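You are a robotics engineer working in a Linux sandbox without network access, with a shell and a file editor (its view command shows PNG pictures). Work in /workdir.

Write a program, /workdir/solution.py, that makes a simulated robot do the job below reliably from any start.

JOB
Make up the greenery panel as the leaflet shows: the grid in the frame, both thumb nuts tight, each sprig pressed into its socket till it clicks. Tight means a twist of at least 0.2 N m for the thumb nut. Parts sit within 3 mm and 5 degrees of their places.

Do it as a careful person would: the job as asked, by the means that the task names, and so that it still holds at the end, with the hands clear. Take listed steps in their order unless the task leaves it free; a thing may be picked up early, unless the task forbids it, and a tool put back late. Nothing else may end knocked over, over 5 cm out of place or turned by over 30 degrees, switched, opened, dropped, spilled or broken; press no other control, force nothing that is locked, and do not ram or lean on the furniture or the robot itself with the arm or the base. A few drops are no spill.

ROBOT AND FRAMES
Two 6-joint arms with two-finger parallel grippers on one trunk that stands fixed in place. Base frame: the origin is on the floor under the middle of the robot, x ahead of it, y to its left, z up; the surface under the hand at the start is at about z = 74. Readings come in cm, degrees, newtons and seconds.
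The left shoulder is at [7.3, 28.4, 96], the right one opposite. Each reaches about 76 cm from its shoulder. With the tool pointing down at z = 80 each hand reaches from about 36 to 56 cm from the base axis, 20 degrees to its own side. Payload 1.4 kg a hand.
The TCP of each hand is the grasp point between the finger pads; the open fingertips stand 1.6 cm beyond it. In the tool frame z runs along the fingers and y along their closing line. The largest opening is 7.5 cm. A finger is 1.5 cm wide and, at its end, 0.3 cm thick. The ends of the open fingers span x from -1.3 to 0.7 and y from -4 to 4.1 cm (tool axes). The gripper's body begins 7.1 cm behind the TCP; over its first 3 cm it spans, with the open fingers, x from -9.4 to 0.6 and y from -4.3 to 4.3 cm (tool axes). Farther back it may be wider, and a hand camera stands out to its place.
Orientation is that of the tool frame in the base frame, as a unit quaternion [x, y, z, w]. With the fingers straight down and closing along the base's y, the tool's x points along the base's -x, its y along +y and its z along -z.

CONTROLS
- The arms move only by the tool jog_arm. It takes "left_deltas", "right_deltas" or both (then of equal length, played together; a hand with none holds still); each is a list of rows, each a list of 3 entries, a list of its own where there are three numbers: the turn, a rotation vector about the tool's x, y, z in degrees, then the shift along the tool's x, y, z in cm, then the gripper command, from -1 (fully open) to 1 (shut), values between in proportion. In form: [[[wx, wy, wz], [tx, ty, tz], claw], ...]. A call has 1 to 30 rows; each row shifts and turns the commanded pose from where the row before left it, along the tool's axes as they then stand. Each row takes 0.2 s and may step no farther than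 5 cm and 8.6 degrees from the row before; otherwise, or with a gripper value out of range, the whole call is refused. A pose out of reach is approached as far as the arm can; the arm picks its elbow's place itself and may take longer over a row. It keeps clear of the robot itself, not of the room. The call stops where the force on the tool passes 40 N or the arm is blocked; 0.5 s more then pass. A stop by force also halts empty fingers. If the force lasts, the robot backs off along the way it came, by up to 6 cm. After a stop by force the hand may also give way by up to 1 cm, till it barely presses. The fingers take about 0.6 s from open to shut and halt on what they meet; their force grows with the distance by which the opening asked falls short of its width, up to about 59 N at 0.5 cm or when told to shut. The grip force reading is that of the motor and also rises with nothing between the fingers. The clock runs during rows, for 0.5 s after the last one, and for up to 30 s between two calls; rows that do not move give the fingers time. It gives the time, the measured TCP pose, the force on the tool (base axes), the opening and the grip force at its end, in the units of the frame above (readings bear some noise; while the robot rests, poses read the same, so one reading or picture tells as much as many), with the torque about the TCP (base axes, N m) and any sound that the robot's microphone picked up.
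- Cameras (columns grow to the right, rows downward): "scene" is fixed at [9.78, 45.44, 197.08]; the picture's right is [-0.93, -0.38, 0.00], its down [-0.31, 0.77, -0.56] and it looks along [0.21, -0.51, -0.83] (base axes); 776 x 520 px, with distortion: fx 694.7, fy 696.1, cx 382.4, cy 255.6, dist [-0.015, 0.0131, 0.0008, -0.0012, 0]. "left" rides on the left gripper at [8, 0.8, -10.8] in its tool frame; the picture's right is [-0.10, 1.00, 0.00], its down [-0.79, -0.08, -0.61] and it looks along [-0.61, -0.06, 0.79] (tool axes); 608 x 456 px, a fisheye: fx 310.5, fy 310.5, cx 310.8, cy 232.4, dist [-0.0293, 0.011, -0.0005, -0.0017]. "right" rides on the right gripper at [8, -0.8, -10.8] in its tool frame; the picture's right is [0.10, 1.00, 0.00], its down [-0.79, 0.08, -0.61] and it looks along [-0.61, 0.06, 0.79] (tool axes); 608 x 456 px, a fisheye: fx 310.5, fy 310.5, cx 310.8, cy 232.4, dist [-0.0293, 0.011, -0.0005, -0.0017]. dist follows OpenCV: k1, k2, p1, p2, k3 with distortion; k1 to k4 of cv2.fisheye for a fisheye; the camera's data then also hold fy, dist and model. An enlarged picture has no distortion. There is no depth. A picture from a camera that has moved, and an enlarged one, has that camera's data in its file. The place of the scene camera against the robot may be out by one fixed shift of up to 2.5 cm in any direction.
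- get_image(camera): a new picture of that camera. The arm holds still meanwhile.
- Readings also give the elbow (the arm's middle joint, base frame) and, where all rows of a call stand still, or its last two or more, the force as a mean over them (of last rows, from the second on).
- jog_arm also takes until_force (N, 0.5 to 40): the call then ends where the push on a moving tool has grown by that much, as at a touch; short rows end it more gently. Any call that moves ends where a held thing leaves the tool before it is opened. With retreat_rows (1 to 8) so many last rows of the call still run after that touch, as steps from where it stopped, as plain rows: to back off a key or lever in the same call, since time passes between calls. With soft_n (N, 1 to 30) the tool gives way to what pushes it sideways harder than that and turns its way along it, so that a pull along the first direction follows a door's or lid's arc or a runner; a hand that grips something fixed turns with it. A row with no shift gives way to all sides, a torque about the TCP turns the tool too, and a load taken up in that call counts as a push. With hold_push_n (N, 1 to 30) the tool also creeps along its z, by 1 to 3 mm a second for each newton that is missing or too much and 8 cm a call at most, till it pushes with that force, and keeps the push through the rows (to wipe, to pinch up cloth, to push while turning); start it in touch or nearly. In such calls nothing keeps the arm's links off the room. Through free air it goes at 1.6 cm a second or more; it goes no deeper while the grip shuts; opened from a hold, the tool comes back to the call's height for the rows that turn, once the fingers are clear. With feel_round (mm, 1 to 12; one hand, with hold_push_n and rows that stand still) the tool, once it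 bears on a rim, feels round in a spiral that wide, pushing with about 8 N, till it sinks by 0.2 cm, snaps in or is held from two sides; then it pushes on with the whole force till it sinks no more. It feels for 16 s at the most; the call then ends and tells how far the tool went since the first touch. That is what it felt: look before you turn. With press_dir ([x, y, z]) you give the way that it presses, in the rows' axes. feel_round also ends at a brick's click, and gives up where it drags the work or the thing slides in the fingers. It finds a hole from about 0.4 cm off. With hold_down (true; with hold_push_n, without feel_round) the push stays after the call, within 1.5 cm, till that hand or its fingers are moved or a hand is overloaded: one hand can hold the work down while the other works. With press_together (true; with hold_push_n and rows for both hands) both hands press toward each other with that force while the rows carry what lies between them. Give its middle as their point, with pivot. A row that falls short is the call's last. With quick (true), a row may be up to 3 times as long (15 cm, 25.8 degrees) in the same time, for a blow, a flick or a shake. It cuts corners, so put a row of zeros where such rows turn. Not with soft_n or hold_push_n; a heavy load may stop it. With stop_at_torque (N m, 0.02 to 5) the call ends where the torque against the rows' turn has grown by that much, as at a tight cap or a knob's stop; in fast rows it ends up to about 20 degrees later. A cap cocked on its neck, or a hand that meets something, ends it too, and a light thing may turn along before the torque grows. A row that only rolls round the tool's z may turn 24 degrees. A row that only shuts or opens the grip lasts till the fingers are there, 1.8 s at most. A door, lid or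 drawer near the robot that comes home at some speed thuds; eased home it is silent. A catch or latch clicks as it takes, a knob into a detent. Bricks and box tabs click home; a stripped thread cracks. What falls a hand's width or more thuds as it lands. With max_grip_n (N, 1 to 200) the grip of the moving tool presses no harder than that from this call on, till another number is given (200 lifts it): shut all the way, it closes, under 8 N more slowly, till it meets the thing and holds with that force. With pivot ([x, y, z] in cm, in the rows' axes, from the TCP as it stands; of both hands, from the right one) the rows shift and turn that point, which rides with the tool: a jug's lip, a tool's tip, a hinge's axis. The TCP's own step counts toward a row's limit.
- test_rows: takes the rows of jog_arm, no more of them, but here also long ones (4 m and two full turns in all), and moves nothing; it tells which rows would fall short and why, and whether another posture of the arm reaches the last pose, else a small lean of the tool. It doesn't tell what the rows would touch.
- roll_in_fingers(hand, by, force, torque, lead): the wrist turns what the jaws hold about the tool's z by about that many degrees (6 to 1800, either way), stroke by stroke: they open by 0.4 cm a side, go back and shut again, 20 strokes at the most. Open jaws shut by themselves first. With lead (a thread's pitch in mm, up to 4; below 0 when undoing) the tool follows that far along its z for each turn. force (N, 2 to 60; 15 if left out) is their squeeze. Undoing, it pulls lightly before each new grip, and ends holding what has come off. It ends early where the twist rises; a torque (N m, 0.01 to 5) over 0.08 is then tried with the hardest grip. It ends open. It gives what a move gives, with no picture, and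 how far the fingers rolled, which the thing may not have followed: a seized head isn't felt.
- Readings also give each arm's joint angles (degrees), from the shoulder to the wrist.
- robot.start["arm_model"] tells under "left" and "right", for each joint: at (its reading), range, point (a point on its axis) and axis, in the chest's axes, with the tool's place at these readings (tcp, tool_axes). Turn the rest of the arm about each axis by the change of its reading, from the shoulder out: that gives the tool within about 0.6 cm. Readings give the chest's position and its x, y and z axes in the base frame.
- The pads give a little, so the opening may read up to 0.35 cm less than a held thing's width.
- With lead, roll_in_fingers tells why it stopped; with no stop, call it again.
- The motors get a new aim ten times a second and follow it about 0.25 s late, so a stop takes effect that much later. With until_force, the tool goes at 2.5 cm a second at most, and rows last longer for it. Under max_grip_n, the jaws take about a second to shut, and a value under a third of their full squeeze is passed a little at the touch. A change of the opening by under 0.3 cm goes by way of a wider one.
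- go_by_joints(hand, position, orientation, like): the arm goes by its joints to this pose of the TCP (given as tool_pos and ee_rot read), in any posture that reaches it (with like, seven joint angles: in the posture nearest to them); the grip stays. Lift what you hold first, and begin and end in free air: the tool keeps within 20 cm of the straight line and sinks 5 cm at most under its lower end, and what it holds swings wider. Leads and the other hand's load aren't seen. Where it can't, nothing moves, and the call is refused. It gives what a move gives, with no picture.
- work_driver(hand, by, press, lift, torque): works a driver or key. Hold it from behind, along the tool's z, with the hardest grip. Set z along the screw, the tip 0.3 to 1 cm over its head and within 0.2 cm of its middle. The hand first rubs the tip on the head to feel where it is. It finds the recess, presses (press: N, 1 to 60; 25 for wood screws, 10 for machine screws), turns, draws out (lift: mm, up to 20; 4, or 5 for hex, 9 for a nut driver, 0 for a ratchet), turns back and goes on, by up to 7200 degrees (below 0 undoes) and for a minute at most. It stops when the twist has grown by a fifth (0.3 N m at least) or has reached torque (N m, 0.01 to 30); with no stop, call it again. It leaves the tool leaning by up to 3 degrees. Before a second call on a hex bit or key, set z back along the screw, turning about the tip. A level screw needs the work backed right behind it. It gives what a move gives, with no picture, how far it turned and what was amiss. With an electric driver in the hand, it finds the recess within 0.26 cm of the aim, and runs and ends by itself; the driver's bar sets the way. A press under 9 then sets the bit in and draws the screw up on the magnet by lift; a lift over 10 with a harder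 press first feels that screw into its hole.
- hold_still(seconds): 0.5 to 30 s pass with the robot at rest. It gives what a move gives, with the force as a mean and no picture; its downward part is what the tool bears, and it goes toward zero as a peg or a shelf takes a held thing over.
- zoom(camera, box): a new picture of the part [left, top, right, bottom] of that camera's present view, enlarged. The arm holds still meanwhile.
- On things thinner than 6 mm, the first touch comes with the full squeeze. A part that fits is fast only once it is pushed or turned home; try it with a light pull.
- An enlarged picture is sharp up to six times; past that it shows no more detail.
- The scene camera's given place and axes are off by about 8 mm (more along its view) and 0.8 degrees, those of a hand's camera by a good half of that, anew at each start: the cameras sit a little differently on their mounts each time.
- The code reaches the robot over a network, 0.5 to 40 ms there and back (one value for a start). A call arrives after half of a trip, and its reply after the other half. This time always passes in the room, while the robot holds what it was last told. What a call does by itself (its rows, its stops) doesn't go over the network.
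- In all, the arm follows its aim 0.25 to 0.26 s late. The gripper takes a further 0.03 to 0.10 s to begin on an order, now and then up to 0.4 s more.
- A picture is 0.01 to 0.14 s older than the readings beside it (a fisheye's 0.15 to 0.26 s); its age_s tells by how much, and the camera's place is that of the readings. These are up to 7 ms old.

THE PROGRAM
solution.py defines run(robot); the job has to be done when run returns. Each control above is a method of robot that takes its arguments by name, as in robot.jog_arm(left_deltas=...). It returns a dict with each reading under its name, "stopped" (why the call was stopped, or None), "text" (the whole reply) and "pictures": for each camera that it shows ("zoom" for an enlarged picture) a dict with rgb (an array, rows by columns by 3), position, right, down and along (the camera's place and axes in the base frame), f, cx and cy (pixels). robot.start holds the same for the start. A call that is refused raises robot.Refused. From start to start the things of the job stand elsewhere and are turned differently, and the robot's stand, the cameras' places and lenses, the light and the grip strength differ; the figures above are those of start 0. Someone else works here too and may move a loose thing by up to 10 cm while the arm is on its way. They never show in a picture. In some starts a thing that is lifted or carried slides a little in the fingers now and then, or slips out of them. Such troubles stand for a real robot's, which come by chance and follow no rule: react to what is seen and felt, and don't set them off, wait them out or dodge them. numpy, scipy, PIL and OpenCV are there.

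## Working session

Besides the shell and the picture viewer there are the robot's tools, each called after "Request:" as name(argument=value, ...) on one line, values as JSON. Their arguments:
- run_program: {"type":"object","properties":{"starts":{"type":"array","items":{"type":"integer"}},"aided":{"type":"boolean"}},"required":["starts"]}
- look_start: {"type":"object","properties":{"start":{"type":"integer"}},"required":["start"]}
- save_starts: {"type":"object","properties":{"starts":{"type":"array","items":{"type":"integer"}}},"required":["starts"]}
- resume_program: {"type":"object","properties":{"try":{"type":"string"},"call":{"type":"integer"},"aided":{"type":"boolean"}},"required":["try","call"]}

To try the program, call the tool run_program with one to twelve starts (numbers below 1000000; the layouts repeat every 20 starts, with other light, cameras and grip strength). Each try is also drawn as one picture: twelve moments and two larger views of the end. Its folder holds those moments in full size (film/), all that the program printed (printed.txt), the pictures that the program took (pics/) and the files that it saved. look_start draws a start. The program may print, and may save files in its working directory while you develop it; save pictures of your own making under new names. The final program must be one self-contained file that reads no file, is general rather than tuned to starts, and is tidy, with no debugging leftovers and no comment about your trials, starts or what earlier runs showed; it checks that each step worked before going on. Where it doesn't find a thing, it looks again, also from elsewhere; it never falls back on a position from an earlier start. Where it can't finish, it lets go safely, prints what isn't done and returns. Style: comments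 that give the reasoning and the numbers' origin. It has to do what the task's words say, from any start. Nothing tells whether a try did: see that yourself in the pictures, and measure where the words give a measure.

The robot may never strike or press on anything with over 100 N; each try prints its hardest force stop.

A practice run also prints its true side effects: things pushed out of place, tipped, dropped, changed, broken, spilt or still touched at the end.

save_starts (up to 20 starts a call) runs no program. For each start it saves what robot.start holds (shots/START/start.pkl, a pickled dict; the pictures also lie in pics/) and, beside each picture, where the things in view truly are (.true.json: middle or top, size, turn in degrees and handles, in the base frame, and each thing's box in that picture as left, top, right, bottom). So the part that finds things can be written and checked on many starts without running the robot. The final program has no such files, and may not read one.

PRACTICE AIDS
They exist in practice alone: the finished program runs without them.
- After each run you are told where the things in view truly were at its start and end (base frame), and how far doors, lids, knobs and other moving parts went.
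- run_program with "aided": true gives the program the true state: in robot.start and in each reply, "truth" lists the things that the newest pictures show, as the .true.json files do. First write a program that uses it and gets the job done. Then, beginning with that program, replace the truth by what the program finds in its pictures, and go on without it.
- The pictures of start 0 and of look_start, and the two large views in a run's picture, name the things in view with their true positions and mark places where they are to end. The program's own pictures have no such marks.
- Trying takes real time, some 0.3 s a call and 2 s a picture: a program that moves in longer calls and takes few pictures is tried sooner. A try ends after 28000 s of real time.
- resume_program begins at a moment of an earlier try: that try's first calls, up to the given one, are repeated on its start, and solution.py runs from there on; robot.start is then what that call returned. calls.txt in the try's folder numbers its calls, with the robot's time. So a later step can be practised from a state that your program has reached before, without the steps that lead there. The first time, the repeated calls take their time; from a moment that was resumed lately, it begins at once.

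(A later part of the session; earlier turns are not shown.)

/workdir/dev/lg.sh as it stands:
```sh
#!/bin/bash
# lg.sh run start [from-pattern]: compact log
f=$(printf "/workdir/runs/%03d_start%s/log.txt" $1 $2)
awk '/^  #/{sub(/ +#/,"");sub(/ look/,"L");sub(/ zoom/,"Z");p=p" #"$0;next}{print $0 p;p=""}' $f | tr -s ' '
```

```bash
cd /workdir; cat src/10_core.py src/20_parts.py src/40_pic.py src/50_fit.py
```

```text
import itertools
from collections import namedtuple
from contextlib import suppress
from functools import cached_property, partial

import cv2
import numpy as np
from scipy import ndimage
from scipy.optimize import least_squares
from scipy.spatial.transform import Rotation


class Trouble(Exception):
    """A step did not work out; the hand is empty or can safely let go."""


# ---------------------------------------------------------------------------
# Geometry (cm and degrees throughout; a pose is a 4 x 4 matrix)
# ---------------------------------------------------------------------------

ZERO, UP = np.zeros(3), np.array([0.0, 0.0, 1.0])


def norm(v):
    return np.linalg.norm(v, axis=-1)


def unit(v):
    v = np.asarray(v, float)
    return v / (norm(v)[..., None] + 1e-12)


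def sind(angle):
    return np.sin(np.radians(angle))


def cosd(angle):
    return np.cos(np.radians(angle))


def atan2d(y, x):
    return np.degrees(np.arctan2(y, x))


def angle_between(a, b):
    return atan2d(norm(np.cross(a, b)), np.sum(a * b, -1))


def rot(vector):
    return Rotation.from_rotvec(vector, degrees=True).as_matrix()


def rotvec(matrix):
    return Rotation.from_matrix(matrix).as_rotvec(degrees=True)


def about(axis, angle):
    """Rotation matrices about the x, y or z axis (0, 1, 2), for any array of angles."""
    i, j = (axis + 1) % 3, (axis + 2) % 3
    R = np.zeros(np.shape(angle) + (3, 3))
    R[..., axis, axis] = 1
    R[..., i, i] = R[..., j, j] = cosd(angle)
    R[..., j, i] = sind(angle)
    R[..., i, j] = -R[..., j, i]
    return R


def swing(a, b):
    """The smallest rotation that takes direction a to direction b."""
    return rot(unit(np.cross(a, b) + [1e-9, 0, 0]) * angle_between(a, b))


def pose(R, p):
    T = np.zeros(np.broadcast_shapes(np.shape(R)[:-2], np.shape(p)[:-1]) + (4, 4))
    T[..., :3, :3], T[..., :3, 3], T[..., 3, 3] = R, p, 1
    return T


def shift(p):
    return pose(np.eye(3), p)


def flat_pose(x, y, yaw, z):
    return pose(about(2, yaw), [x, y, z])


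def raised(T, height):
    return shift(height * UP) @ T


def yaw_of(T):
    return atan2d(T[..., 1, 0], T[..., 0, 0])


def inv(T):
    Rt = np.swapaxes(T[..., :3, :3], -1, -2)
    return pose(Rt, -(Rt @ T[..., :3, 3:])[..., 0])


def apply(T, points):
    """Points carried by one pose, or (n x 3) points by each of several poses."""
    if T.ndim == 2:
        return np.asarray(points, float) @ T[:3, :3].T + T[:3, 3]
    return np.asarray(points, float) @ np.swapaxes(T[..., :3, :3], -1, -2) + T[..., None, :3, 3]


def nudge(T, x):
    """T turned by x[:3] and shifted by x[3:6] in its own axes."""
    return T @ pose(rot(x[:3]), x[3:6])


def lattice(*axes):
    """All combinations of the given values, one per row."""
    return np.stack(np.meshgrid(*axes, indexing="ij"), -1).reshape(-1, len(axes)).astype(float)


# ---------------------------------------------------------------------------
# The parts. Sizes were measured in enlarged pictures; each origin is the
# middle of the part's underside, with x along its long side.
# ---------------------------------------------------------------------------

TABLE = 74.0                       # height of the work surface, as the task gives it

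FRAME_OUTER = (14.5, 9.78)         # half length and half width
FRAME_INNER = (13.0, 8.26)
FRAME_RIM, FRAME_FLOOR = 2.08, 0.9  # heights of the rim and of the back board

PITCH, ROW = 6.8, 5.89             # the sockets form equilateral triangles
GRID_BORDER = (12.6, 7.9)          # middle lines of the outer bars
BAR = 0.31                         # width and height of a bar
SOCKET_RADIUS, SOCKET_TOP = 0.65, 1.77
STUD_X = 11.22                     # the eyes and the studs lie on the long middle line
STUD_RADIUS, STUD_TOP = 0.29, 2.7
EYE_RADIUS, EYE_TOP = 0.85, 0.8
NECK_RADIUS = 0.76                 # of a nut
STEM_RADIUS, STEM_LENGTH = 0.28, 1.2
COLLAR_RADIUS, COLLAR_LENGTH = 0.63, 1.0
SPRIG_HEIGHT = 3.85                # from the stem's tip to the middle of the head
FLATNESS = np.array([1, 1, 0.83])  # a head is a flattened ball

# Nuts and sprigs have their origin in the middle of the head and z pointing away from the foot.
# Each kind: its colour, how many there are, the head's radius, and its middle over the foot.
Kind = namedtuple("Kind", "name colour count radius height")
NUT = Kind("thumb nut", "yellow", 2, 1.25, 1.4)
WHITE = Kind("white sprig", "white", 1, 2.17, SPRIG_HEIGHT)
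YELLOW = Kind("yellow sprig", "yellow", 4, 2.35, SPRIG_HEIGHT)
PURPLE = Kind("purple sprig", "purple", 2, 2.17, SPRIG_HEIGHT)
BOXWOOD = Kind("boxwood sprig", "boxwood", 4, 2.25, SPRIG_HEIGHT)

# The leaflet's steps 4 to 7 with the sockets of its view from above. The pattern is the
# same after half a turn, so it does not matter which way round the grid lies.
PLANTING = {
    WHITE: [(0, 0)],
    YELLOW: [(PITCH, 0), (-PITCH, 0), (PITCH / 2, ROW), (-PITCH / 2, -ROW)],
    PURPLE: [(-PITCH / 2, ROW), (PITCH / 2, -ROW)],
    BOXWOOD: [(1.5 * PITCH, ROW), (1.5 * PITCH, -ROW), (-1.5 * PITCH, ROW), (-1.5 * PITCH, -ROW)],
}
SOCKETS = np.array([socket for sockets in PLANTING.values() for socket in sockets], float)


# ---------------------------------------------------------------------------
# Pictures and colours
# ---------------------------------------------------------------------------

def log_colour(rgb):
    """log(R/G), log(B/G) and log brightness; shade changes only the last of them."""
    logs = np.log(rgb + 4.0)       # the 4 calms the grain of nearly black pixels
    return np.stack([logs[..., 0] - logs[..., 1], logs[..., 2] - logs[..., 1], logs[..., 1]], -1)


def table_colour(rgb):
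    """The table is the bluest large thing in view; its colour takes out a camera's cast."""
    colours = log_colour(cv2.GaussianBlur(rgb.astype(np.float32), (0, 0), 1.0)).reshape(-1, 3)
    colours = colours[(colours[:, 2] > 3.6) & (np.abs(colours[:, 1]) < 0.3)]
    blueness = colours[:, 1] - colours[:, 0]
    return np.median(colours[blueness > np.percentile(blueness, 97) - 0.12], 0)


def above(value, limit, width):
    """A soft 'value > limit', from 0 to 1."""
    return np.clip(0.5 + (value - limit) / width, 0.0, 1.0)


def likeness(colours, name):
    """How much colours, taken relative to the table's, look like the named material (0 to 1).

    Typical (red, blue) values: hand and grid (0.16, -0.15), white flower and paper
    (0.16, -0.26), wood (0.38, -0.54), yellow grass and brass (0.35, -1.3), boxwood
    (-0.25, -0.9), purple (0.45, 0.5). The limits lie halfway between neighbours.
    """
    red, blue, light = np.moveaxis(colours, -1, 0)
    if name == "table":
        return above(blue - red, -0.17, 0.1) * above(0.2, np.hypot(red, blue), 0.06)
    if name == "hand":
        return above(0.14, np.hypot(red - 0.16, blue + 0.15), 0.1) * above(-0.1, light, 0.3)
    if name == "wood":
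        return above(red, 0.26, 0.1) * above(-0.27, blue, 0.1) * above(blue, -0.85, 0.15)
    if name == "yellow":
        return above(-0.82, blue, 0.2) * above(red, 0.15, 0.1) * above(0.65, red, 0.1)
    if name == "boxwood":
        return above(-0.25, blue, 0.15) * above(0.29, np.abs(red + 0.26), 0.1)
    if name == "stem":             # light thrown back by wood moves it from (-0.2, -0.4) to (0.1, -1.0)
        return above(-0.19, red + 0.45 * blue, 0.1) * above(0.2, red, 0.1)
    if name == "purple":
        return above(red + blue, 0.33, 0.2) * above(blue, -0.05, 0.1)
    if name == "white":
        return above(0.11, np.abs(red - 0.16), 0.06) * above(0.17, np.abs(blue + 0.31), 0.06)
    raise ValueError(name)


def sample(image, uv):
    """The image's values at pixel positions (... x 2), interpolated."""
    flat = np.clip(uv, -1e4, 1e4).reshape(-1, 2).astype(np.float32)
    count = len(flat)
    flat = np.pad(flat, ((0, 1000 - count % 1000), (0, 0))).reshape(-1, 1000, 2)
    values = cv2.remap(image, flat, None, cv2.INTER_LINEAR, borderMode=cv2.BORDER_REPLICATE)
    return values.reshape((-1,) + image.shape[2:])[:count].reshape(uv.shape[:-1] + image.shape[2:])


def finger_corners(side, gap):
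    """Corners of one finger's plate in the tool frame: straight toward the camera, slanted behind."""
    outline = [(0.7, 1.6, 0.3), (-0.45, 1.6, 0.3), (-4.3, -3.0, 1.0), (-7.0, -6.5, 1.6), (0.7, -6.5, 2.3)]
    return np.array([(x, side * (gap / 2 + y), z) for x, z, thick in outline for y in (0, thick)])


HAND_BODY = lattice([-11.5, 0.9], [-5.0, 5.0], [-6.3, -10.5])


class Picture:
    """A picture with its lens; T is the camera's pose as well as it is known."""

    def __init__(self, data, tint, arm=None):
        self.rgb, self.tint, self.arm = data["rgb"], tint, arm
        self.size = np.array(self.rgb.shape[1::-1])
        self.focal = np.array([data["f"], data.get("fy", data["f"])])
        self.centre = np.array([data["cx"], data["cy"]]) - 0.5    # given from the pixels' corners
        self.model, self.dist = data.get("model"), data.get("dist")
        axes = np.column_stack([data["right"], data["down"], data["along"]])
        self.stand = pose(Rotation.from_matrix(axes).as_matrix(), data["position"])
        if arm:
            self.q, self.gap = arm.q, arm.gap
        self.masks = {}

    @property
    def T(self):
        return self.arm.errors.tool(self.q) @ self.arm.errors.mount() if self.arm else self.stand

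    def pixels(self, P):
        """Pixel positions of points given in the camera's axes."""
        k = self.dist
        if self.model == "fisheye":
            r = np.hypot(P[..., 0], P[..., 1]) + 1e-9
            theta = np.arctan2(r, P[..., 2])
            xy = P[..., :2] * (theta * self.fisheye_gain(theta) / r)[..., None]
        else:
            xy = P[..., :2] / np.maximum(P[..., 2:], 1e-2)
            if self.model:
                x, y = xy[..., 0], xy[..., 1]
                r2 = np.minimum(x * x + y * y, 1.0)
                gain = 1 + r2 * (k[0] + r2 * (k[1] + r2 * k[4]))
                xy = np.stack([x * gain + 2 * k[2] * x * y + k[3] * (r2 + 2 * x * x),
                               y * gain + k[2] * (r2 + 2 * y * y) + 2 * k[3] * x * y], -1)
        return xy * self.focal + self.centre

    def fisheye_gain(self, theta):
        k, t2 = self.dist, np.minimum(theta, 1.4) ** 2
        return 1 + t2 * (k[0] + t2 * (k[1] + t2 * (k[2] + t2 * k[3])))

    def rays(self, uv):
        """Unit lines of sight, in the camera's axes, through pixel positions."""
        xy = (np.asarray(uv, float) - self.centre) / self.focal
        if self.model == "fisheye":
            r = theta = norm(xy)[..., None] + 1e-9
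            for _ in range(5):
                theta = r / self.fisheye_gain(theta)
            return np.concatenate([xy / r * np.sin(theta), np.cos(theta)], -1)
        ray = np.concatenate([xy, np.ones_like(xy[..., :1])], -1)
        for _ in range(3 if self.model else 0):
            ray[..., :2] += xy - (self.pixels(ray) - self.centre) / self.focal
        return unit(ray)

    def project(self, points):
        return self.pixels(apply(inv(self.T), points))

    def on_plane(self, uv, z):
        T = self.T
        ray = self.rays(uv) @ T[:3, :3].T
        return T[:3, 3] + ray * ((z - T[2, 3]) / ray[..., 2:])

    @cached_property
    def smooth(self):
        return cv2.GaussianBlur(self.rgb.astype(np.float32), (0, 0), 0.8 if self.model else 1.3)

    @cached_property
    def colours(self):
        return (log_colour(self.smooth) - self.tint).astype(np.float32)

    def mask(self, name):
        if name not in self.masks:
            self.masks[name] = likeness(self.colours, name).astype(np.float32)
        return self.masks[name]

    @cached_property
    def clear(self):
        """1 where the picture shows the room, 0 at its border and on the camera's own hand."""
        clear = np.zeros(self.size[::-1], np.uint8)
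        clear[2:-2, 2:-2] = 1
        if self.model == "fisheye":      # its corners are black
            clear &= cv2.circle(np.zeros_like(clear), tuple(self.centre.astype(int).tolist()), 332, 1, -1)
        if self.arm:
            to_camera = inv(self.arm.errors.mount())
            for corners in (finger_corners(1, self.gap), finger_corners(-1, self.gap), HAND_BODY):
                for triangle in itertools.combinations(apply(to_camera, corners), 3):
                    rim = np.linspace(triangle, np.roll(triangle, -1, 0), 4, False, axis=1).reshape(-1, 3)
                    cv2.fillPoly(clear, [np.clip(self.pixels(rim), -3e4, 3e4).astype(np.int32)], 0)
        return clear.astype(np.float32)

    def sees(self, uv):
        return sample(self.clear, uv) > 0.99


# ---------------------------------------------------------------------------
# Fitting the parts' outlines to pictures
# ---------------------------------------------------------------------------
# A shape has outline(eye): points on its visible edges as seen from eye, with the direction
# of the edge and the outward side at each; and contrast(points, inner, outer): how much the
# colours on the two sides of an edge look like its own at those points. Its swell is how much
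# larger or smaller it may look all round, which must not be taken for nearer or farther.

def straight(a, b, outward, spacing, trim=0.0):
    """Outline rows (point, direction, outward) along the line from a to b."""
    a, b = np.asarray(a, float), np.asarray(b, float)
    length, along = norm(b - a), unit(b - a)
    steps = np.linspace(trim, length - trim, max(2, round((length - 2 * trim) / spacing)))
    return np.array([(a + t * along, along, outward) for t in steps])


def arc(centre, radius, toward, span, count):
    """Outline rows on a level circle, within span degrees of the direction toward."""
    outward = about(2, np.linspace(-span, span, count)) @ unit(np.multiply(toward, [1, 1, 0]))
    return np.stack([centre + radius * outward, np.cross(UP, outward), outward], 1)


def flanks(eye, foot, top, radius, spacing):
    """Outline rows on both sides of a cylinder."""
    side = unit(np.cross(np.subtract(top, foot), eye - foot))
    return np.concatenate([straight(foot + radius * s, top + radius * s, s, spacing) for s in (side, -side)])


def post(eye, foot, top, radius):
    """Outline rows all round an upright cylinder."""
    foot, top = np.asarray(foot, float), np.asarray(top, float)
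    return np.concatenate([arc(top, radius, (top - eye) * np.sign(eye[2] - top[2]), 80, 18),
                           arc(foot, radius, (eye - foot) * np.sign(eye[2] - foot[2]), 80, 18),
                           flanks(eye, foot + 0.1 * UP, top - 0.1 * UP, radius, 0.1)])


def find_edges(pic, shape, T, reach):
    """Search across a shape's outline (at pose T in the camera's axes) for its true edges.

    Returns the outline points that were found, for each the normal of the plane through the
    camera and the edge, and the number of points that were in view.
    """
    rows = shape.outline(inv(T)[:3, 3])
    points = apply(T, rows[:, 0])
    across = unit(np.cross(points, rows[:, 1] @ T[:3, :3].T))
< truncated 8 characters >ss *= np.sign(np.sum(across * (rows[:, 2] @ T[:3, :3].T), 1))[:, None]
    # Samples lie half a blur width apart; the two sides' colours are read four samples off.
    step = np.median(norm(np.vstack([points, T[:3, 3]]))) / pic.focal[0] * (0.5 if pic.model else 1.2)
    half = int(max(reach / step, 3)) + 4
    offsets = np.arange(-half, half + 1) * step
    uv = pic.pixels(points[:, None] + across[:, None] * offsets[:, None])
    rgb = sample(pic.smooth, uv)
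    colours = log_colour(rgb) - pic.tint
    slope = norm(rgb[:, 5:-3] - rgb[:, 3:-5])
    in_view = pic.sees(uv) | isinstance(shape, Fingers)
    fitting = shape.contrast(rows[:, 0], colours[:, :-8], colours[:, 8:]) * in_view[:, :-8] * in_view[:, 8:]
    peak = (slope[:, 1:-1] >= slope[:, :-2]) & (slope[:, 1:-1] > slope[:, 2:])
    merit = peak * (fitting * slope)[:, 1:-1] * (1 - 0.5 * (offsets[5:-5] / offsets[-5]) ** 2)
    n, best = np.arange(len(rows)), merit.argmax(1) + 1
    found = (merit.max(1) > 0) & (fitting[n, best] > 0.5)
    before, at, after = slope[n, best - 1], slope[n, best], slope[n, best + 1]
    offset = offsets[best + 4] + 0.5 * step * (before - after) / np.minimum(before - 2 * at + after, -1e-6)
    sight = unit(points + across * offset[:, None])
    normals = unit(across - sight * np.sum(across * sight, 1)[:, None])
    return rows[found, 0], normals[found], int(np.sum(in_view[:, half - 4] & in_view[:, half + 4]))


class Fit:
    """The pose place(x) that lays a shape's outline on its edges in the pictures.

    x is held near 0 within spread. reaches are the search widths, round by round. The pose is
    in the frame in which the cameras are given (the room if they are left out). support is
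    the share of the visible outline that lies on edges, count the number of such points.
    """

    def __init__(self, pics, shape, place, spread, reaches, cameras=None):
        views = [inv(T) for T in cameras or [pic.T for pic in pics]]
        spread = np.asarray(spread, float)
        x = np.zeros(len(spread) + 1)      # in units of spread; the last is the swell
        for reach in reaches:
            found = [find_edges(pic, shape, view @ place(x[:-1] * spread), reach) for pic, view in zip(pics, views)]
            distance = np.mean([norm((view @ place(x[:-1] * spread))[:3, 3]) for view in views])
            scale = reach / 5 / distance

            def misses(y):
                T, swell = place(y[:-1] * spread), y[-1] * shape.swell
                return np.concatenate([np.sum(unit(apply(view @ T, points) + swell * normals) * normals, 1)
                                       for view, (points, normals, _) in zip(views, found)]) / scale

            for _ in range(4):     # Gauss-Newton steps in which stray edges count for little
                miss = misses(x)
                slopes = np.column_stack([(misses(x + d) - miss) / 1e-4 for d in np.eye(len(x)) * 1e-4])
                weighted = slopes.T / (1 + miss ** 2) / 10     # about 10 neighbours share one error
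                x = x - np.linalg.solve(weighted @ slopes + np.eye(len(x)), weighted @ miss + x)
        self.x, self.T = x[:-1] * spread, place(x[:-1] * spread)
        self.covariance = np.linalg.inv(weighted @ slopes + np.eye(len(x)))[:-1, :-1] * np.outer(spread, spread)
        self.count = int(np.sum(np.abs(misses(x)) < 2))
        self.support = self.count / max(1, sum(seen for _, _, seen in found))


def fit_near(pics, shape, guess, turn, level, height, reaches):
    """A fit round a guess that may be tilted and turned by turn (two angles), and shifted by level and height."""
    return Fit(pics, shape, lambda x: pose(guess[:3, :3] @ rot(x[:3]), guess[:3, 3] + x[3:]),
               [turn[0], turn[0], turn[1], level, level, height], reaches)


class Fingers:
    """The outline of the open fingers' last 2.5 cm, in the tool frame."""
    swell = 0.0
    TIP = np.array([0.7, 0.0, 1.6])     # midway between the corners nearest the camera
    # Each edge: its ends, with y counted from the pad, and its outward side.
    EDGES = [((0.7, 0.33, 1.3), (0.7, 0.78, -1.1), (0, 1, 0)), ((0.7, 0.1, 1.62), (0.7, 0.2, 1.62), (0.8, 0, 0.6)),
             ((0.6, 0, 1.51), (-0.3, 0, 1.45), (0, -1, 0)), ((-0.42, 0, 1.33), (-2.0, 0, -0.62), (0, -1, 0))]

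    def __init__(self, gap):
        rows = np.concatenate([straight(a, b, out, 0.2) for a, b, out in self.EDGES])
        rows[:, 0, 1] += gap / 2
        self.rows = np.concatenate([rows, rows * [1, -1, 1]])

    def outline(self, eye):
        return self.rows

    @staticmethod
    def contrast(points, inner, outer):
        return (likeness(inner, "hand") * above(norm(outer - inner), 0.18, 0.1)
                * above(outer[..., 2], inner[..., 2], 0.2))


def find_mount(hand, pics):
    """The camera's true pose in the tool frame, from where the fingers show in its pictures."""
    fingers, mount = Fingers(pics[0].gap), nominal_mount(hand)
    grey = np.mean([pic.mask("hand") for pic in pics], 0)     # the background changes, the fingers stay
    sideways = np.arange(-1.4, 1.41, 0.07)                    # three times the mount's usual error
    shifts = lattice(sideways, sideways, np.arange(-1.8, 1.81, 0.3)) @ mount[:3, :3].T
    inner, outer = (sample(grey, pics[0].pixels(apply(inv(mount), shifts[:, None] + fingers.rows[:, 0]
                                                      + d * fingers.rows[:, 2]))) for d in (-0.12, 0.12))
    tip = fingers.TIP + shifts[(inner - outer).mean(1).argmax()]
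    fit = Fit(pics, fingers, lambda x: pose(about(2, x[3]), tip + x[:3]) @ shift(-fingers.TIP),
              [0.3] * 4, (0.2, 0.12, 0.08), [mount] * len(pics))
    if fit.support < 0.4:
        raise Trouble(f"the {hand} camera does not show its fingers")
    return inv(fit.T) @ mount


class Frame:
    """The wooden frame: its outline and that of its back board within the rim."""
    swell = 0.0
    cue_height = 1.5
    least_support = 0.55

    @staticmethod
    def outline(eye):
        rows = []
        for axis, sign in itertools.product((0, 1), (1, -1)):
            out, along = np.eye(3)[axis] * sign, np.eye(3)[1 - axis]
            # A wall that faces the eye is seen down to its foot; otherwise its top edge shows.
            for half, z in ((FRAME_OUTER, 0.0 if eye @ out > FRAME_OUTER[axis] else FRAME_RIM),
                            (FRAME_INNER, FRAME_RIM if eye @ out > FRAME_INNER[axis] else FRAME_FLOOR)):
                middle, end = out * half[axis] + UP * z, along * half[1 - axis]
                edge = straight(middle - end, middle + end, out, 0.5, 0.6)
                if z == 0.0:       # a grey stop on the table hides the middle of each side's foot
                    edge = edge[np.abs(edge[:, 0] @ along) > 0.68 * half[1 - axis]]
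                rows.append(edge)
        return np.concatenate(rows)

    @staticmethod
    def contrast(points, inner, outer):
        outside = np.any(np.abs(points[:, :2]) > np.add(FRAME_INNER, 0.5), 1)[:, None]
        brown_in, brown_out = (above(side[..., 0], 0.26, 0.1) for side in (inner, outer))
        lighter = inner[..., 2] - outer[..., 2]
        return brown_in * np.where(outside, 1 - brown_out, brown_out * above(lighter, 0.1, 0.1))

    @staticmethod
    def cue(pic, uv):
        return sample(pic.mask("wood") - pic.mask("table"), uv)

    @staticmethod
    def pattern(xy):
        beyond = (np.abs(xy) - FRAME_OUTER).max(-1)
        return (beyond < 0) * np.where(beyond > -3, 1.0, 0.3) - (beyond > 0) * (beyond < 3)


class Studs:
    """The flanks of the frame's two studs, bright steel against the wood; the held grid hides their ends."""
    swell = 0.03

    @staticmethod
    def outline(eye):
        feet = np.array([(x, 0, FRAME_FLOOR + 0.1) for x in (STUD_X, -STUD_X)])
        return np.concatenate([flanks(eye, foot, foot + 1.4 * UP, STUD_RADIUS, 0.05) for foot in feet])

    @staticmethod
    def contrast(points, inner, outer):
        return above(outer[..., 0] - inner[..., 0], 0.06, 0.04) * above(inner[..., 2] - outer[..., 2], -0.6, 0.2)


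def grid_bars():
    """The grid's long bars as outline rows on their middle lines, clear of the sockets."""
    (x, y), z, rows = GRID_BORDER, BAR / 2, []
    for side in (1, -1):
        inner = [((0, 0), (side * PITCH, 0)), ((side * PITCH, 0), (side * STUD_X, 0))]
        for k in (-PITCH, 0, PITCH):
            corners = [(k, 0), (k - PITCH / 2, side * ROW), (k + PITCH / 2, side * ROW)]
            inner += itertools.combinations(corners, 2)
        border = [((-x, side * y), (x, side * y)), ((side * x, -y), (side * x, y))]
        for bars, trim in ((inner, 1.3), (border, 0.6)):
            rows += [straight((*a, z), (*b, z), unit([a[1] - b[1], b[0] - a[0], 0]), 0.7, trim) for a, b in bars]
    return np.concatenate(rows)


class Grid:
    """The lattice grid: both edges of its dark bars, and the far rims of its sockets and eyes."""
    swell = 0.02
    cue_height = BAR / 2
    least_support = 0.45           # in the frame, the rim hides some of the outer bars
    BARS = grid_bars()

    @classmethod
    def outline(cls, eye):
        middle, along, side = cls.BARS.transpose(1, 0, 2)
        facing = np.sign(np.sum((eye - middle) * side, 1))[:, None]
        corner = (side - facing * UP) * BAR / 2
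        rows = [np.stack([middle + s * corner, along, s * side], 1) for s in (1, -1)]
        tops = [((*xy, SOCKET_TOP), SOCKET_RADIUS) for xy in SOCKETS]
        tops += [((x, 0, EYE_TOP), EYE_RADIUS) for x in (STUD_X, -STUD_X)]
        return np.concatenate(rows + [arc(top, radius, top - eye, 90, 7) for top, radius in tops])

    @staticmethod
    def contrast(points, inner, outer):
        return above(outer[..., 2] - inner[..., 2], 0.25, 0.2)

    @staticmethod
    def cue(pic, uv):
        light = sample(pic.colours, uv)[..., 2]
        return np.minimum(cv2.morphologyEx(light, cv2.MORPH_BLACKHAT, np.ones((7, 7))), 0.6)

    @classmethod
    def pattern(cls, xy):
        distance = norm(xy[..., None, :] - cls.BARS[:, 0, :2]).min(-1)
        ridge, near = np.exp(-(distance / 0.7) ** 2), distance < 2.5
        return (ridge - ridge[near].mean()) * near


class Socket:
    """One socket, about the middle of its top: dark against the wood, and its hole darker still."""
    swell = 0.02

    @staticmethod
    def outline(eye):
        return np.concatenate([post(eye, -SOCKET_TOP * UP, ZERO, SOCKET_RADIUS), arc(ZERO, 0.29, eye, 170, 30)])

    @staticmethod
    def contrast(points, inner, outer):
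        return above(outer[..., 2] - inner[..., 2], 0.25, 0.2) * above(0.3, norm(inner[..., :2] - [0.14, -0.25]), 0.1)


class Nut:
    """A thumb nut's head, and as much of its neck as stands out from behind that."""
    swell = 0.01

    @staticmethod
    def outline(eye):
        neck = post(eye, -NUT.height * UP, -0.6 * UP, NECK_RADIUS)
        sight = neck[:, None, 0] + np.linspace(-3, 3, 40)[:, None] * unit(eye)
        on_head = ((norm(sight[..., :2]) < 1.3) & (np.abs(sight[..., 2]) < 0.7)).any(1)
        return np.concatenate([post(eye, -0.595 * UP, 0.595 * UP, 1.267), neck[~on_head]])

    @staticmethod
    def contrast(points, inner, outer):
        return above(outer[..., 1] - inner[..., 1], 0.25, 0.2) * above(inner[..., 0], 0.05, 0.1)


class Head:
    """A sprig's head, apart from where the stem stands out from it."""
    swell = 0.2

    def __init__(self, kind):
        self.kind = kind

    def outline(self, eye):
        ball = arc(ZERO, self.kind.radius, (1, 0, 0), 178.5, 120) @ swing(UP, eye / FLATNESS).T
        return ball[ball[:, 2, 2] > -0.85] * FLATNESS

    def contrast(self, points, inner, outer):
        return likeness(inner, self.kind.colour) * (1 - likeness(outer, self.kind.colour))


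class Stem(Head):
    """A sprig's green stem and collar, as far as they show. Both have a chamfer of about 0.08 cm."""
    swell = 0.02
    TIP, SHOULDER = -SPRIG_HEIGHT * UP, (STEM_LENGTH - SPRIG_HEIGHT) * UP

    def outline(self, eye):
        outward = (eye - self.TIP) * np.sign(eye[2] - self.TIP[2])
        stem = np.concatenate([arc(self.TIP, STEM_RADIUS - 0.07, outward, 70, 9),
                               flanks(eye, self.TIP + 0.1 * UP, self.SHOULDER - 0.1 * UP, STEM_RADIUS, 0.1)])
        rim = arc(self.SHOULDER, COLLAR_RADIUS - 0.1, outward, 75, 21)
        collar = flanks(eye, self.SHOULDER + 0.15 * UP, self.SHOULDER + (COLLAR_LENGTH - 0.1) * UP, COLLAR_RADIUS, 0.1)
        sight = stem[:, None, 0] - self.SHOULDER + np.linspace(-2, 2, 41)[:, None] * unit(eye - self.TIP)
        on_collar = (norm(sight[..., :2]) < COLLAR_RADIUS) & (sight[..., 2] > 0.03)
        rows = np.concatenate([stem[~on_collar.any(1)], rim[:5], rim[-5:], collar])
        return rows[self.shows(rows[:, 0], eye)]

    def shows(self, points, eye):
        """Whether points are neither behind the head nor, if that is green too, in front of it."""
        points, sight = points / FLATNESS, unit((eye - points) / FLATNESS)
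        in_front = (np.sum(points * sight, -1) > 0) & (self.kind != BOXWOOD)
        return in_front | (norm(np.cross(points, sight)) > self.kind.radius + 0.2)

    def contrast(self, points, inner, outer):
        return likeness(inner, "stem") * (1 - likeness(outer, "stem"))


def match_from_above(pic, shape, z, near=None, within=6.0):
    """Rough pose of the frame or grid: its pattern is tried on the picture laid flat."""
    cell, half = 0.5, 42           # 21 cm from the middle holds either pattern at any turn
    if near is None:               # everything that the arms can reach
        low, high, yaws = np.array([10.0, -70.0]), np.array([75.0, 70.0]), np.arange(0, 180, 4)
    else:
        low, high, yaws = near[:2, 3] - within, near[:2, 3] + within, yaw_of(near) + np.arange(-9, 10, 3)
    xs, ys = (np.arange(a - half * cell, b + half * cell, cell / 2) - cell / 4 for a, b in zip(low, high))
    xs, ys = xs[:len(xs) // 2 * 2], ys[:len(ys) // 2 * 2]
    uv = pic.project(lattice(xs, ys, [z + shape.cue_height])).reshape(len(xs), len(ys), 2)
    cue = cv2.resize(shape.cue(pic, uv) * pic.sees(uv), None, fx=0.5, fy=0.5, interpolation=cv2.INTER_AREA)
    span = np.arange(-half, half + 1)
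    cells = lattice(span, span).reshape(len(span), len(span), 2)
    pattern = shape.pattern(cells * cell).astype(np.float32)
    best = (-np.inf, None)
    for yaw in yaws:
        turned = sample(pattern, (cells @ about(2, yaw)[:2, :2])[..., ::-1] + half)
        scores = cv2.matchTemplate(cue, turned, cv2.TM_CCORR)
        if scores.max() > best[0]:
            place = low + np.array(np.unravel_index(scores.argmax(), scores.shape)) * cell
            best = (scores.max(), flat_pose(*place, yaw, z))
    return best[1]


def fit_panel(pic, shape, guess, reaches=(1.5, 1.0, 0.6, 0.35, 0.2)):
    """The frame's or grid's pose in one picture, or None if too little of it is made out."""
    fit = Fit([pic], shape, lambda x: nudge(guess, x), [3, 3, 3, 2, 2, 2], reaches)
    return fit if fit.count > 120 and fit.support > shape.least_support else None
```

```bash
cd /workdir; for r in runs/03[67]_start*; do s=${r##*start}; n=${r:5:3}; echo "$r"; dev/lg.sh $((10#$n)) $s | grep -E 'located thumb|DROP' | cut -c1-150; done; grep -h '^ grid ' runs/034_*/log.txt runs/029_*/log.txt | awk '{print $3}' | sort -n | tr '\n' ' '; echo; grep -h '^ socket ' runs/034_*/log.txt runs/029_*/log.txt | awk '{print $3}' | sort -n | tr '\n' ' '
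```

```text
runs/036_start31
DROP [ 49.19 -28.78 80.82]
located thumb nut [ 25.43 -14.26 75.32] [0. 0. 1.] 0.81 #99L #100Z #103L #104Z
DROP [ 42.8 -14.65 80.84]
located thumb nut [ 43.34 -14.14 76.83] [0. 0. 1.] 0.4 #128L #129Z #132L #133Z
located thumb nut [ 62.77 -44.03 75.34] [0. 0. 1.] 0.85 #178L #179Z #182L #183Z
DROP [ 62.23 -43.49 79.91]
located thumb nut [ 62.54 -43.96 75.33] [0. 0. 1.] 0.89 #205L #206Z #209L #210Z
DROP [ 53.13 -65.4 82.81]
DROP [ 50.27 -34.05 84.62]
runs/036_start33
DROP [ 46.08 -18.64 84.26]
located thumb nut [30.03 -7.4 75.57] [0. 0. 1.] 0.88 #136L #137Z #140L #141Z
DROP [ 43.81 -12.29 80.12]
located thumb nut [ 29.03 -30.85 75.49] [0. 0. 1.] 0.89 #161L #162Z #165L #166Z
located thumb nut [ 48.1 -12.84 75.82] [ 0.6 -0.8 0.02] 0.62 #272L #273Z #276L #277Z
DROP [38.35 -3.68 80.4 ]
located thumb nut [34.28 -0.59 75.21] [-0.98 -0.18 0.07] 0.83 #306L #307Z #310L #311Z
located thumb nut [35.92 0.94 75.2 ] [-0.54 0.84 -0.03] 0.95 #338L #339Z #342L #343Z
located thumb nut [35.97 1.12 75.21] [-0.5 0.86 -0.02] 0.81 #372L #373Z #376L #377Z
located thumb nut [35.93 1.11 75.19] [-0.51 0.86 -0.02] 0.86 #407L #408Z #411L #412Z
located thumb nut [35.93 1.03 75.2 ] [-0.51 0.86 0. ] 0.85 #441L #442Z #445L #446Z
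located thumb nut [35.97 1. 75.19] [-0.5 0.86 -0.01] 0.82 #474L #475Z #478L #479Z
located thumb nut [35.92 1.05 75.23] [-0.51 0.86 0.01] 0.85 #507L #508Z #511L #512Z
located thumb nut [35.99 1.08 75.18] [-0.52 0.86 0. ] 0.79 #542L #543Z #546L #547Z
located thumb nut [36.02 1.07 75.22] [-0.52 0.85 0.01] 0.87 #575L #576Z #579L #580Z
located thumb nut [35.99 1.03 75.25] [-0.51 0.86 0.02] 0.88 #609L #610Z #613L #614Z
located thumb nut [35.99 1.09 75.21] [-0.51 0.86 -0.02] 0.87 #644L #645Z #648L #649Z
located thumb nut [35.94 1.03 75.18] [-0.5 0.87 -0. ] 0.9 #678L #679Z #682L #683Z
runs/036_start38
DROP [ 43.98 -21.88 80.45]
located thumb nut [ 24.54 -26.83 75.45] [0. 0. 1.] 0.93 #102L #103Z #106L #107Z
DROP [ 42.05 -13.26 80.58]
located thumb nut [ 41.43 -11.54 75.88] [-0. 0.97 0.24] 0.45 #127L #128Z #131L #132Z
located thumb nut [ 41.36 -11.95 75.95] [0. 0. 1.] 0.5 #150L #151Z #154L #155Z
located thumb nut [36.79 2.76 75.11] [0.51 0.86 0.01] 0.82 #185L #186Z #189L #190Z
located thumb nut [35.92 1.11 75.15] [-0.78 0.62 0.02] 0.88 #228L #229Z
located thumb nut [28.66 -8.6 75.41] [0. 0. 1.] 0.75 #276L #277Z #281L #282Z
DROP [ 32.29 -10.88 81.19]
located thumb nut [ 29.45 -16.03 75.17] [ 0.38 -0.87 0.32] 0.84 #312L #313Z #317L #318Z
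located thumb nut [35.86 0.94 75.19] [-0.76 0.65 0.03] 0.92 #345L #346Z #350L #351Z
DROP [ 48.64 -26.19 84.73]
runs/036_start58
DROP [46.54 -3.12 80.84]
located thumb nut [ 24.47 -26.83 75.49] [0. 0. 1.] 0.75 #133L #134Z #137L #138Z
DROP [ 34.6 -19.49 83.87]
located thumb nut [28.62 -8.54 75.39] [0. 0. 1.] 0.73 #158L #159Z #162L #163Z
located thumb nut [ 31.05 -18.08 75.26] [-0.23 -0.96 0.15] 0.67 #213L #214Z #217L #218Z
located thumb nut [ 31.04 -18.11 75.22] [-0.46 -0.81 0.35] 0.73 #280L #281Z #284L #285Z
located thumb nut [ 31.08 -18.13 75.3 ] [-0.46 -0.8 0.38] 0.8 #347L #348Z #351L #352Z
located thumb nut [ 31.08 -18.17 75.25] [-0.46 -0.79 0.41] 0.88 #414L #415Z #418L #419Z
located thumb nut [ 31.07 -18.17 75.29] [-0.3 -0.95 0.09] 0.67 #480L #481Z #484L #485Z
located thumb nut [ 31.07 -18.1 75.22] [-0.37 -0.92 -0.1 ] 0.6 #546L #547Z #550L #551Z
runs/037_start26
DROP [38.17 2.15 80.52]
located thumb nut [ 27.41 -10.98 75.61] [0. 0. 1.] 0.94 #128L #129Z #132L #133Z
DROP [35.15 -9.73 80.5 ]
located thumb nut [35.46 -9.79 77.62] [0. 0. 1.] 0.6 #166L #167Z #170L #171Z
located thumb nut [35.19 -9.75 77.66] [0. 0. 1.] 0.7 #178L #179Z #182L #183Z
located thumb nut [ 30.7 -33.82 75.55] [0. 0. 1.] 0.91 #240L #241Z #244L #245Z
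DROP [ 43.95 -33.72 80.61]
located thumb nut [ 44.17 -33.79 77.77] [0. 0. 1.] 0.93 #266L #267Z #270L #271Z
located thumb nut [37.6 1.31 75.51] [0. 0. 1.] 0.89 #359L #360Z #364L #365Z
located thumb nut [38.04 1.01 75.47] [0. 0. 1.] 0.83 #431L #432Z #436L #437Z
DROP [ 44.01 -22.34 81.67]
runs/037_start30
located thumb nut [30.35 1.42 75.28] [0. 0. 1.] 0.75 #109L #110Z #113L #114Z
DROP [48.61 3.55 80.63]
located thumb nut [51.38 1.74 77.46] [ 0.99 -0.03 0.13] 0.37 #142L #143Z #146L #147Z
located thumb nut [50.99 0.19 75.76] [-0.15 0.29 -0.94] 0.77 #155L #156Z #159L #160Z
located thumb nut [50.83 0.01 75.95] [0. 0. 1.] 0.45 #170L #171Z #174L #175Z
located thumb nut [ 35.47 -13.35 75.41] [0. 0. 1.] 0.92 #225L #226Z #229L #230Z
located thumb nut [47.85 16.6 74.69] [0. 0. 1.] 0.81 #277L #278Z #281L #282Z
located thumb nut [47.69 16.1 75.85] [0. 0. 1.] 0.35 #291L #292Z #296L #297Z
located thumb nut [47.85 16.65 74.63] [ 0.09 0.99 -0.11] 0.67 #300L #301Z #305L #306Z
DROP [46. 16.42 81.32]
located thumb nut [46.26 26.61 75.18] [-0.91 -0.2 0.35] 0.67 #337L #338Z #342L #343Z
located thumb nut [48. 16.7 75.21] [0. 0. 1.] 0.8 #371L #372Z #375L #376Z
DROP [48.07 -7.81 82.08]
runs/037_start33
DROP [ 45.99 -18.5 84.19]
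located thumb nut [29.98 -7.36 75.58] [0. 0. 1.] 0.89 #129L #130Z #133L #134Z
DROP [ 43.57 -12.29 80.03]
located thumb nut [ 43.75 -11.88 77.8 ] [0. 0. 1.] 0.73 #154L #155Z #158L #159Z
located thumb nut [ 28.97 -30.7 75.51] [0. 0. 1.] 0.91 #203L #204Z #207L #208Z
DROP [ 40.5 -33.4 80.68]
located thumb nut [ 40.72 -33.3 76.39] [0. 0. 1.] 0.96 #228L #229Z #232L #233Z
DROP [ 43.43 -27.01 84.01]
DROP [ 43.85 -17.13 81.65]
runs/037_start54
located thumb nut [29.47 1.61 75.33] [0. 0. 1.] 0.94 #112L #113Z #116L #117Z
DROP [33.11 1.39 80.5 ]
located thumb nut [33.05 1.25 75.41] [0. 0. 1.] 0.97 #138L #139Z #142L #143Z
located thumb nut [34.4 7.63 75.48] [0. 0. 1.] 0.93 #251L #252Z #255L #256Z
located thumb nut [47.88 16.87 75.46] [0. 0. 1.] 0.91 #348L #349Z #352L #353Z
DROP [ 48.67 -18.33 79.87]
located thumb nut [ 51.13 -17.91 76.12] [-0. 1. 0.04] 0.8 #398L #399Z #402L #403Z
located thumb nut [32.49 17.16 75.41] [0. 0. 1.] 0.88 #447L #448Z #451L #452Z
DROP [ 47.69 -12.7 84.25]
DROP [ 54.4 -11.55 84.9 ]
DROP [ 50.58 -18.7 85.54]
0.3 0.39 0.4 0.4 0.42 0.43 0.45 0.45 0.46 0.46 0.46 0.46 0.47 0.48 0.48 0.49 0.49 0.51 0.51 0.51 0.52 0.52 0.52 0.52 0.54 0.54 0.54 0.55 0.55 0.55 0.57 0.57 0.57 0.58 0.58 0.58 0.59 0.59 0.59 0.59 0.59 0.59 0.59 0.6 0.6 0.6 0.61 0.61 0.61 0.61 0.61 0.61 0.62 0.62 0.63 0.63 0.63 0.64 0.64 0.64 0.64 0.65 0.65 0.66 0.66 0.68 0.68 0.68 0.71 0.73 
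0.23 0.28 0.3 0.3 0.32 0.36 0.36 0.37 0.38 0.39 0.43 0.43 0.43 0.45 0.45 0.48 0.48 0.49 0.49 0.49 0.5 0.51 0.51 0.51 0.52 0.52 0.53 0.54 0.54 0.54 0.55 0.55 0.55 0.56 0.57 0.58 0.58 0.58 0.58 0.59 0.59 0.59 0.59 0.6 0.6 0.6 0.6 0.6 0.6 0.61 0.61 0.61 0.61 0.61 0.61 0.61 0.62 0.62 0.62 0.62 0.62 0.63 0.63 0.63 0.63 0.63 0.63 0.64 0.64 0.64 0.64 0.64 0.65 0.65 0.65 0.65 0.65 0.66 0.66 0.66 0.66 0.66 0.66 0.66 0.66 0.66 0.66 0.66 0.66 0.66 0.67 0.67 0.67 0.67 0.67 0.67 0.67 0.67 0.67 0.67 0.68 0.68 0.68 0.68 0.68 0.68 0.68 0.69 0.69 0.69 0.69 0.69 0.69 0.69 0.69 0.69 0.69 0.69 0.69 0.69 0.69 0.7 0.7 0.7 0.7 0.7 0.7 0.7 0.71 0.71 0.71 0.71 0.71 0.72 0.72 0.72 0.72 0.72 0.72 0.72 0.72 0.73 0.73 0.73 0.73 0.73 0.73 0.74 0.74 0.74 0.74 0.74 0.75 0.75 0.76 0.76 0.76 0.76 0.76 0.76 0.77 0.77 0.77 0.78 0.78 0.78 0.78 0.79 0.79 0.8 0.81 0.82 0.82 0.82 0.82 0.83 0.83 0.83 0.83 0.83 0.85 0.86 0.86 0.88 0.88 0.93 
```

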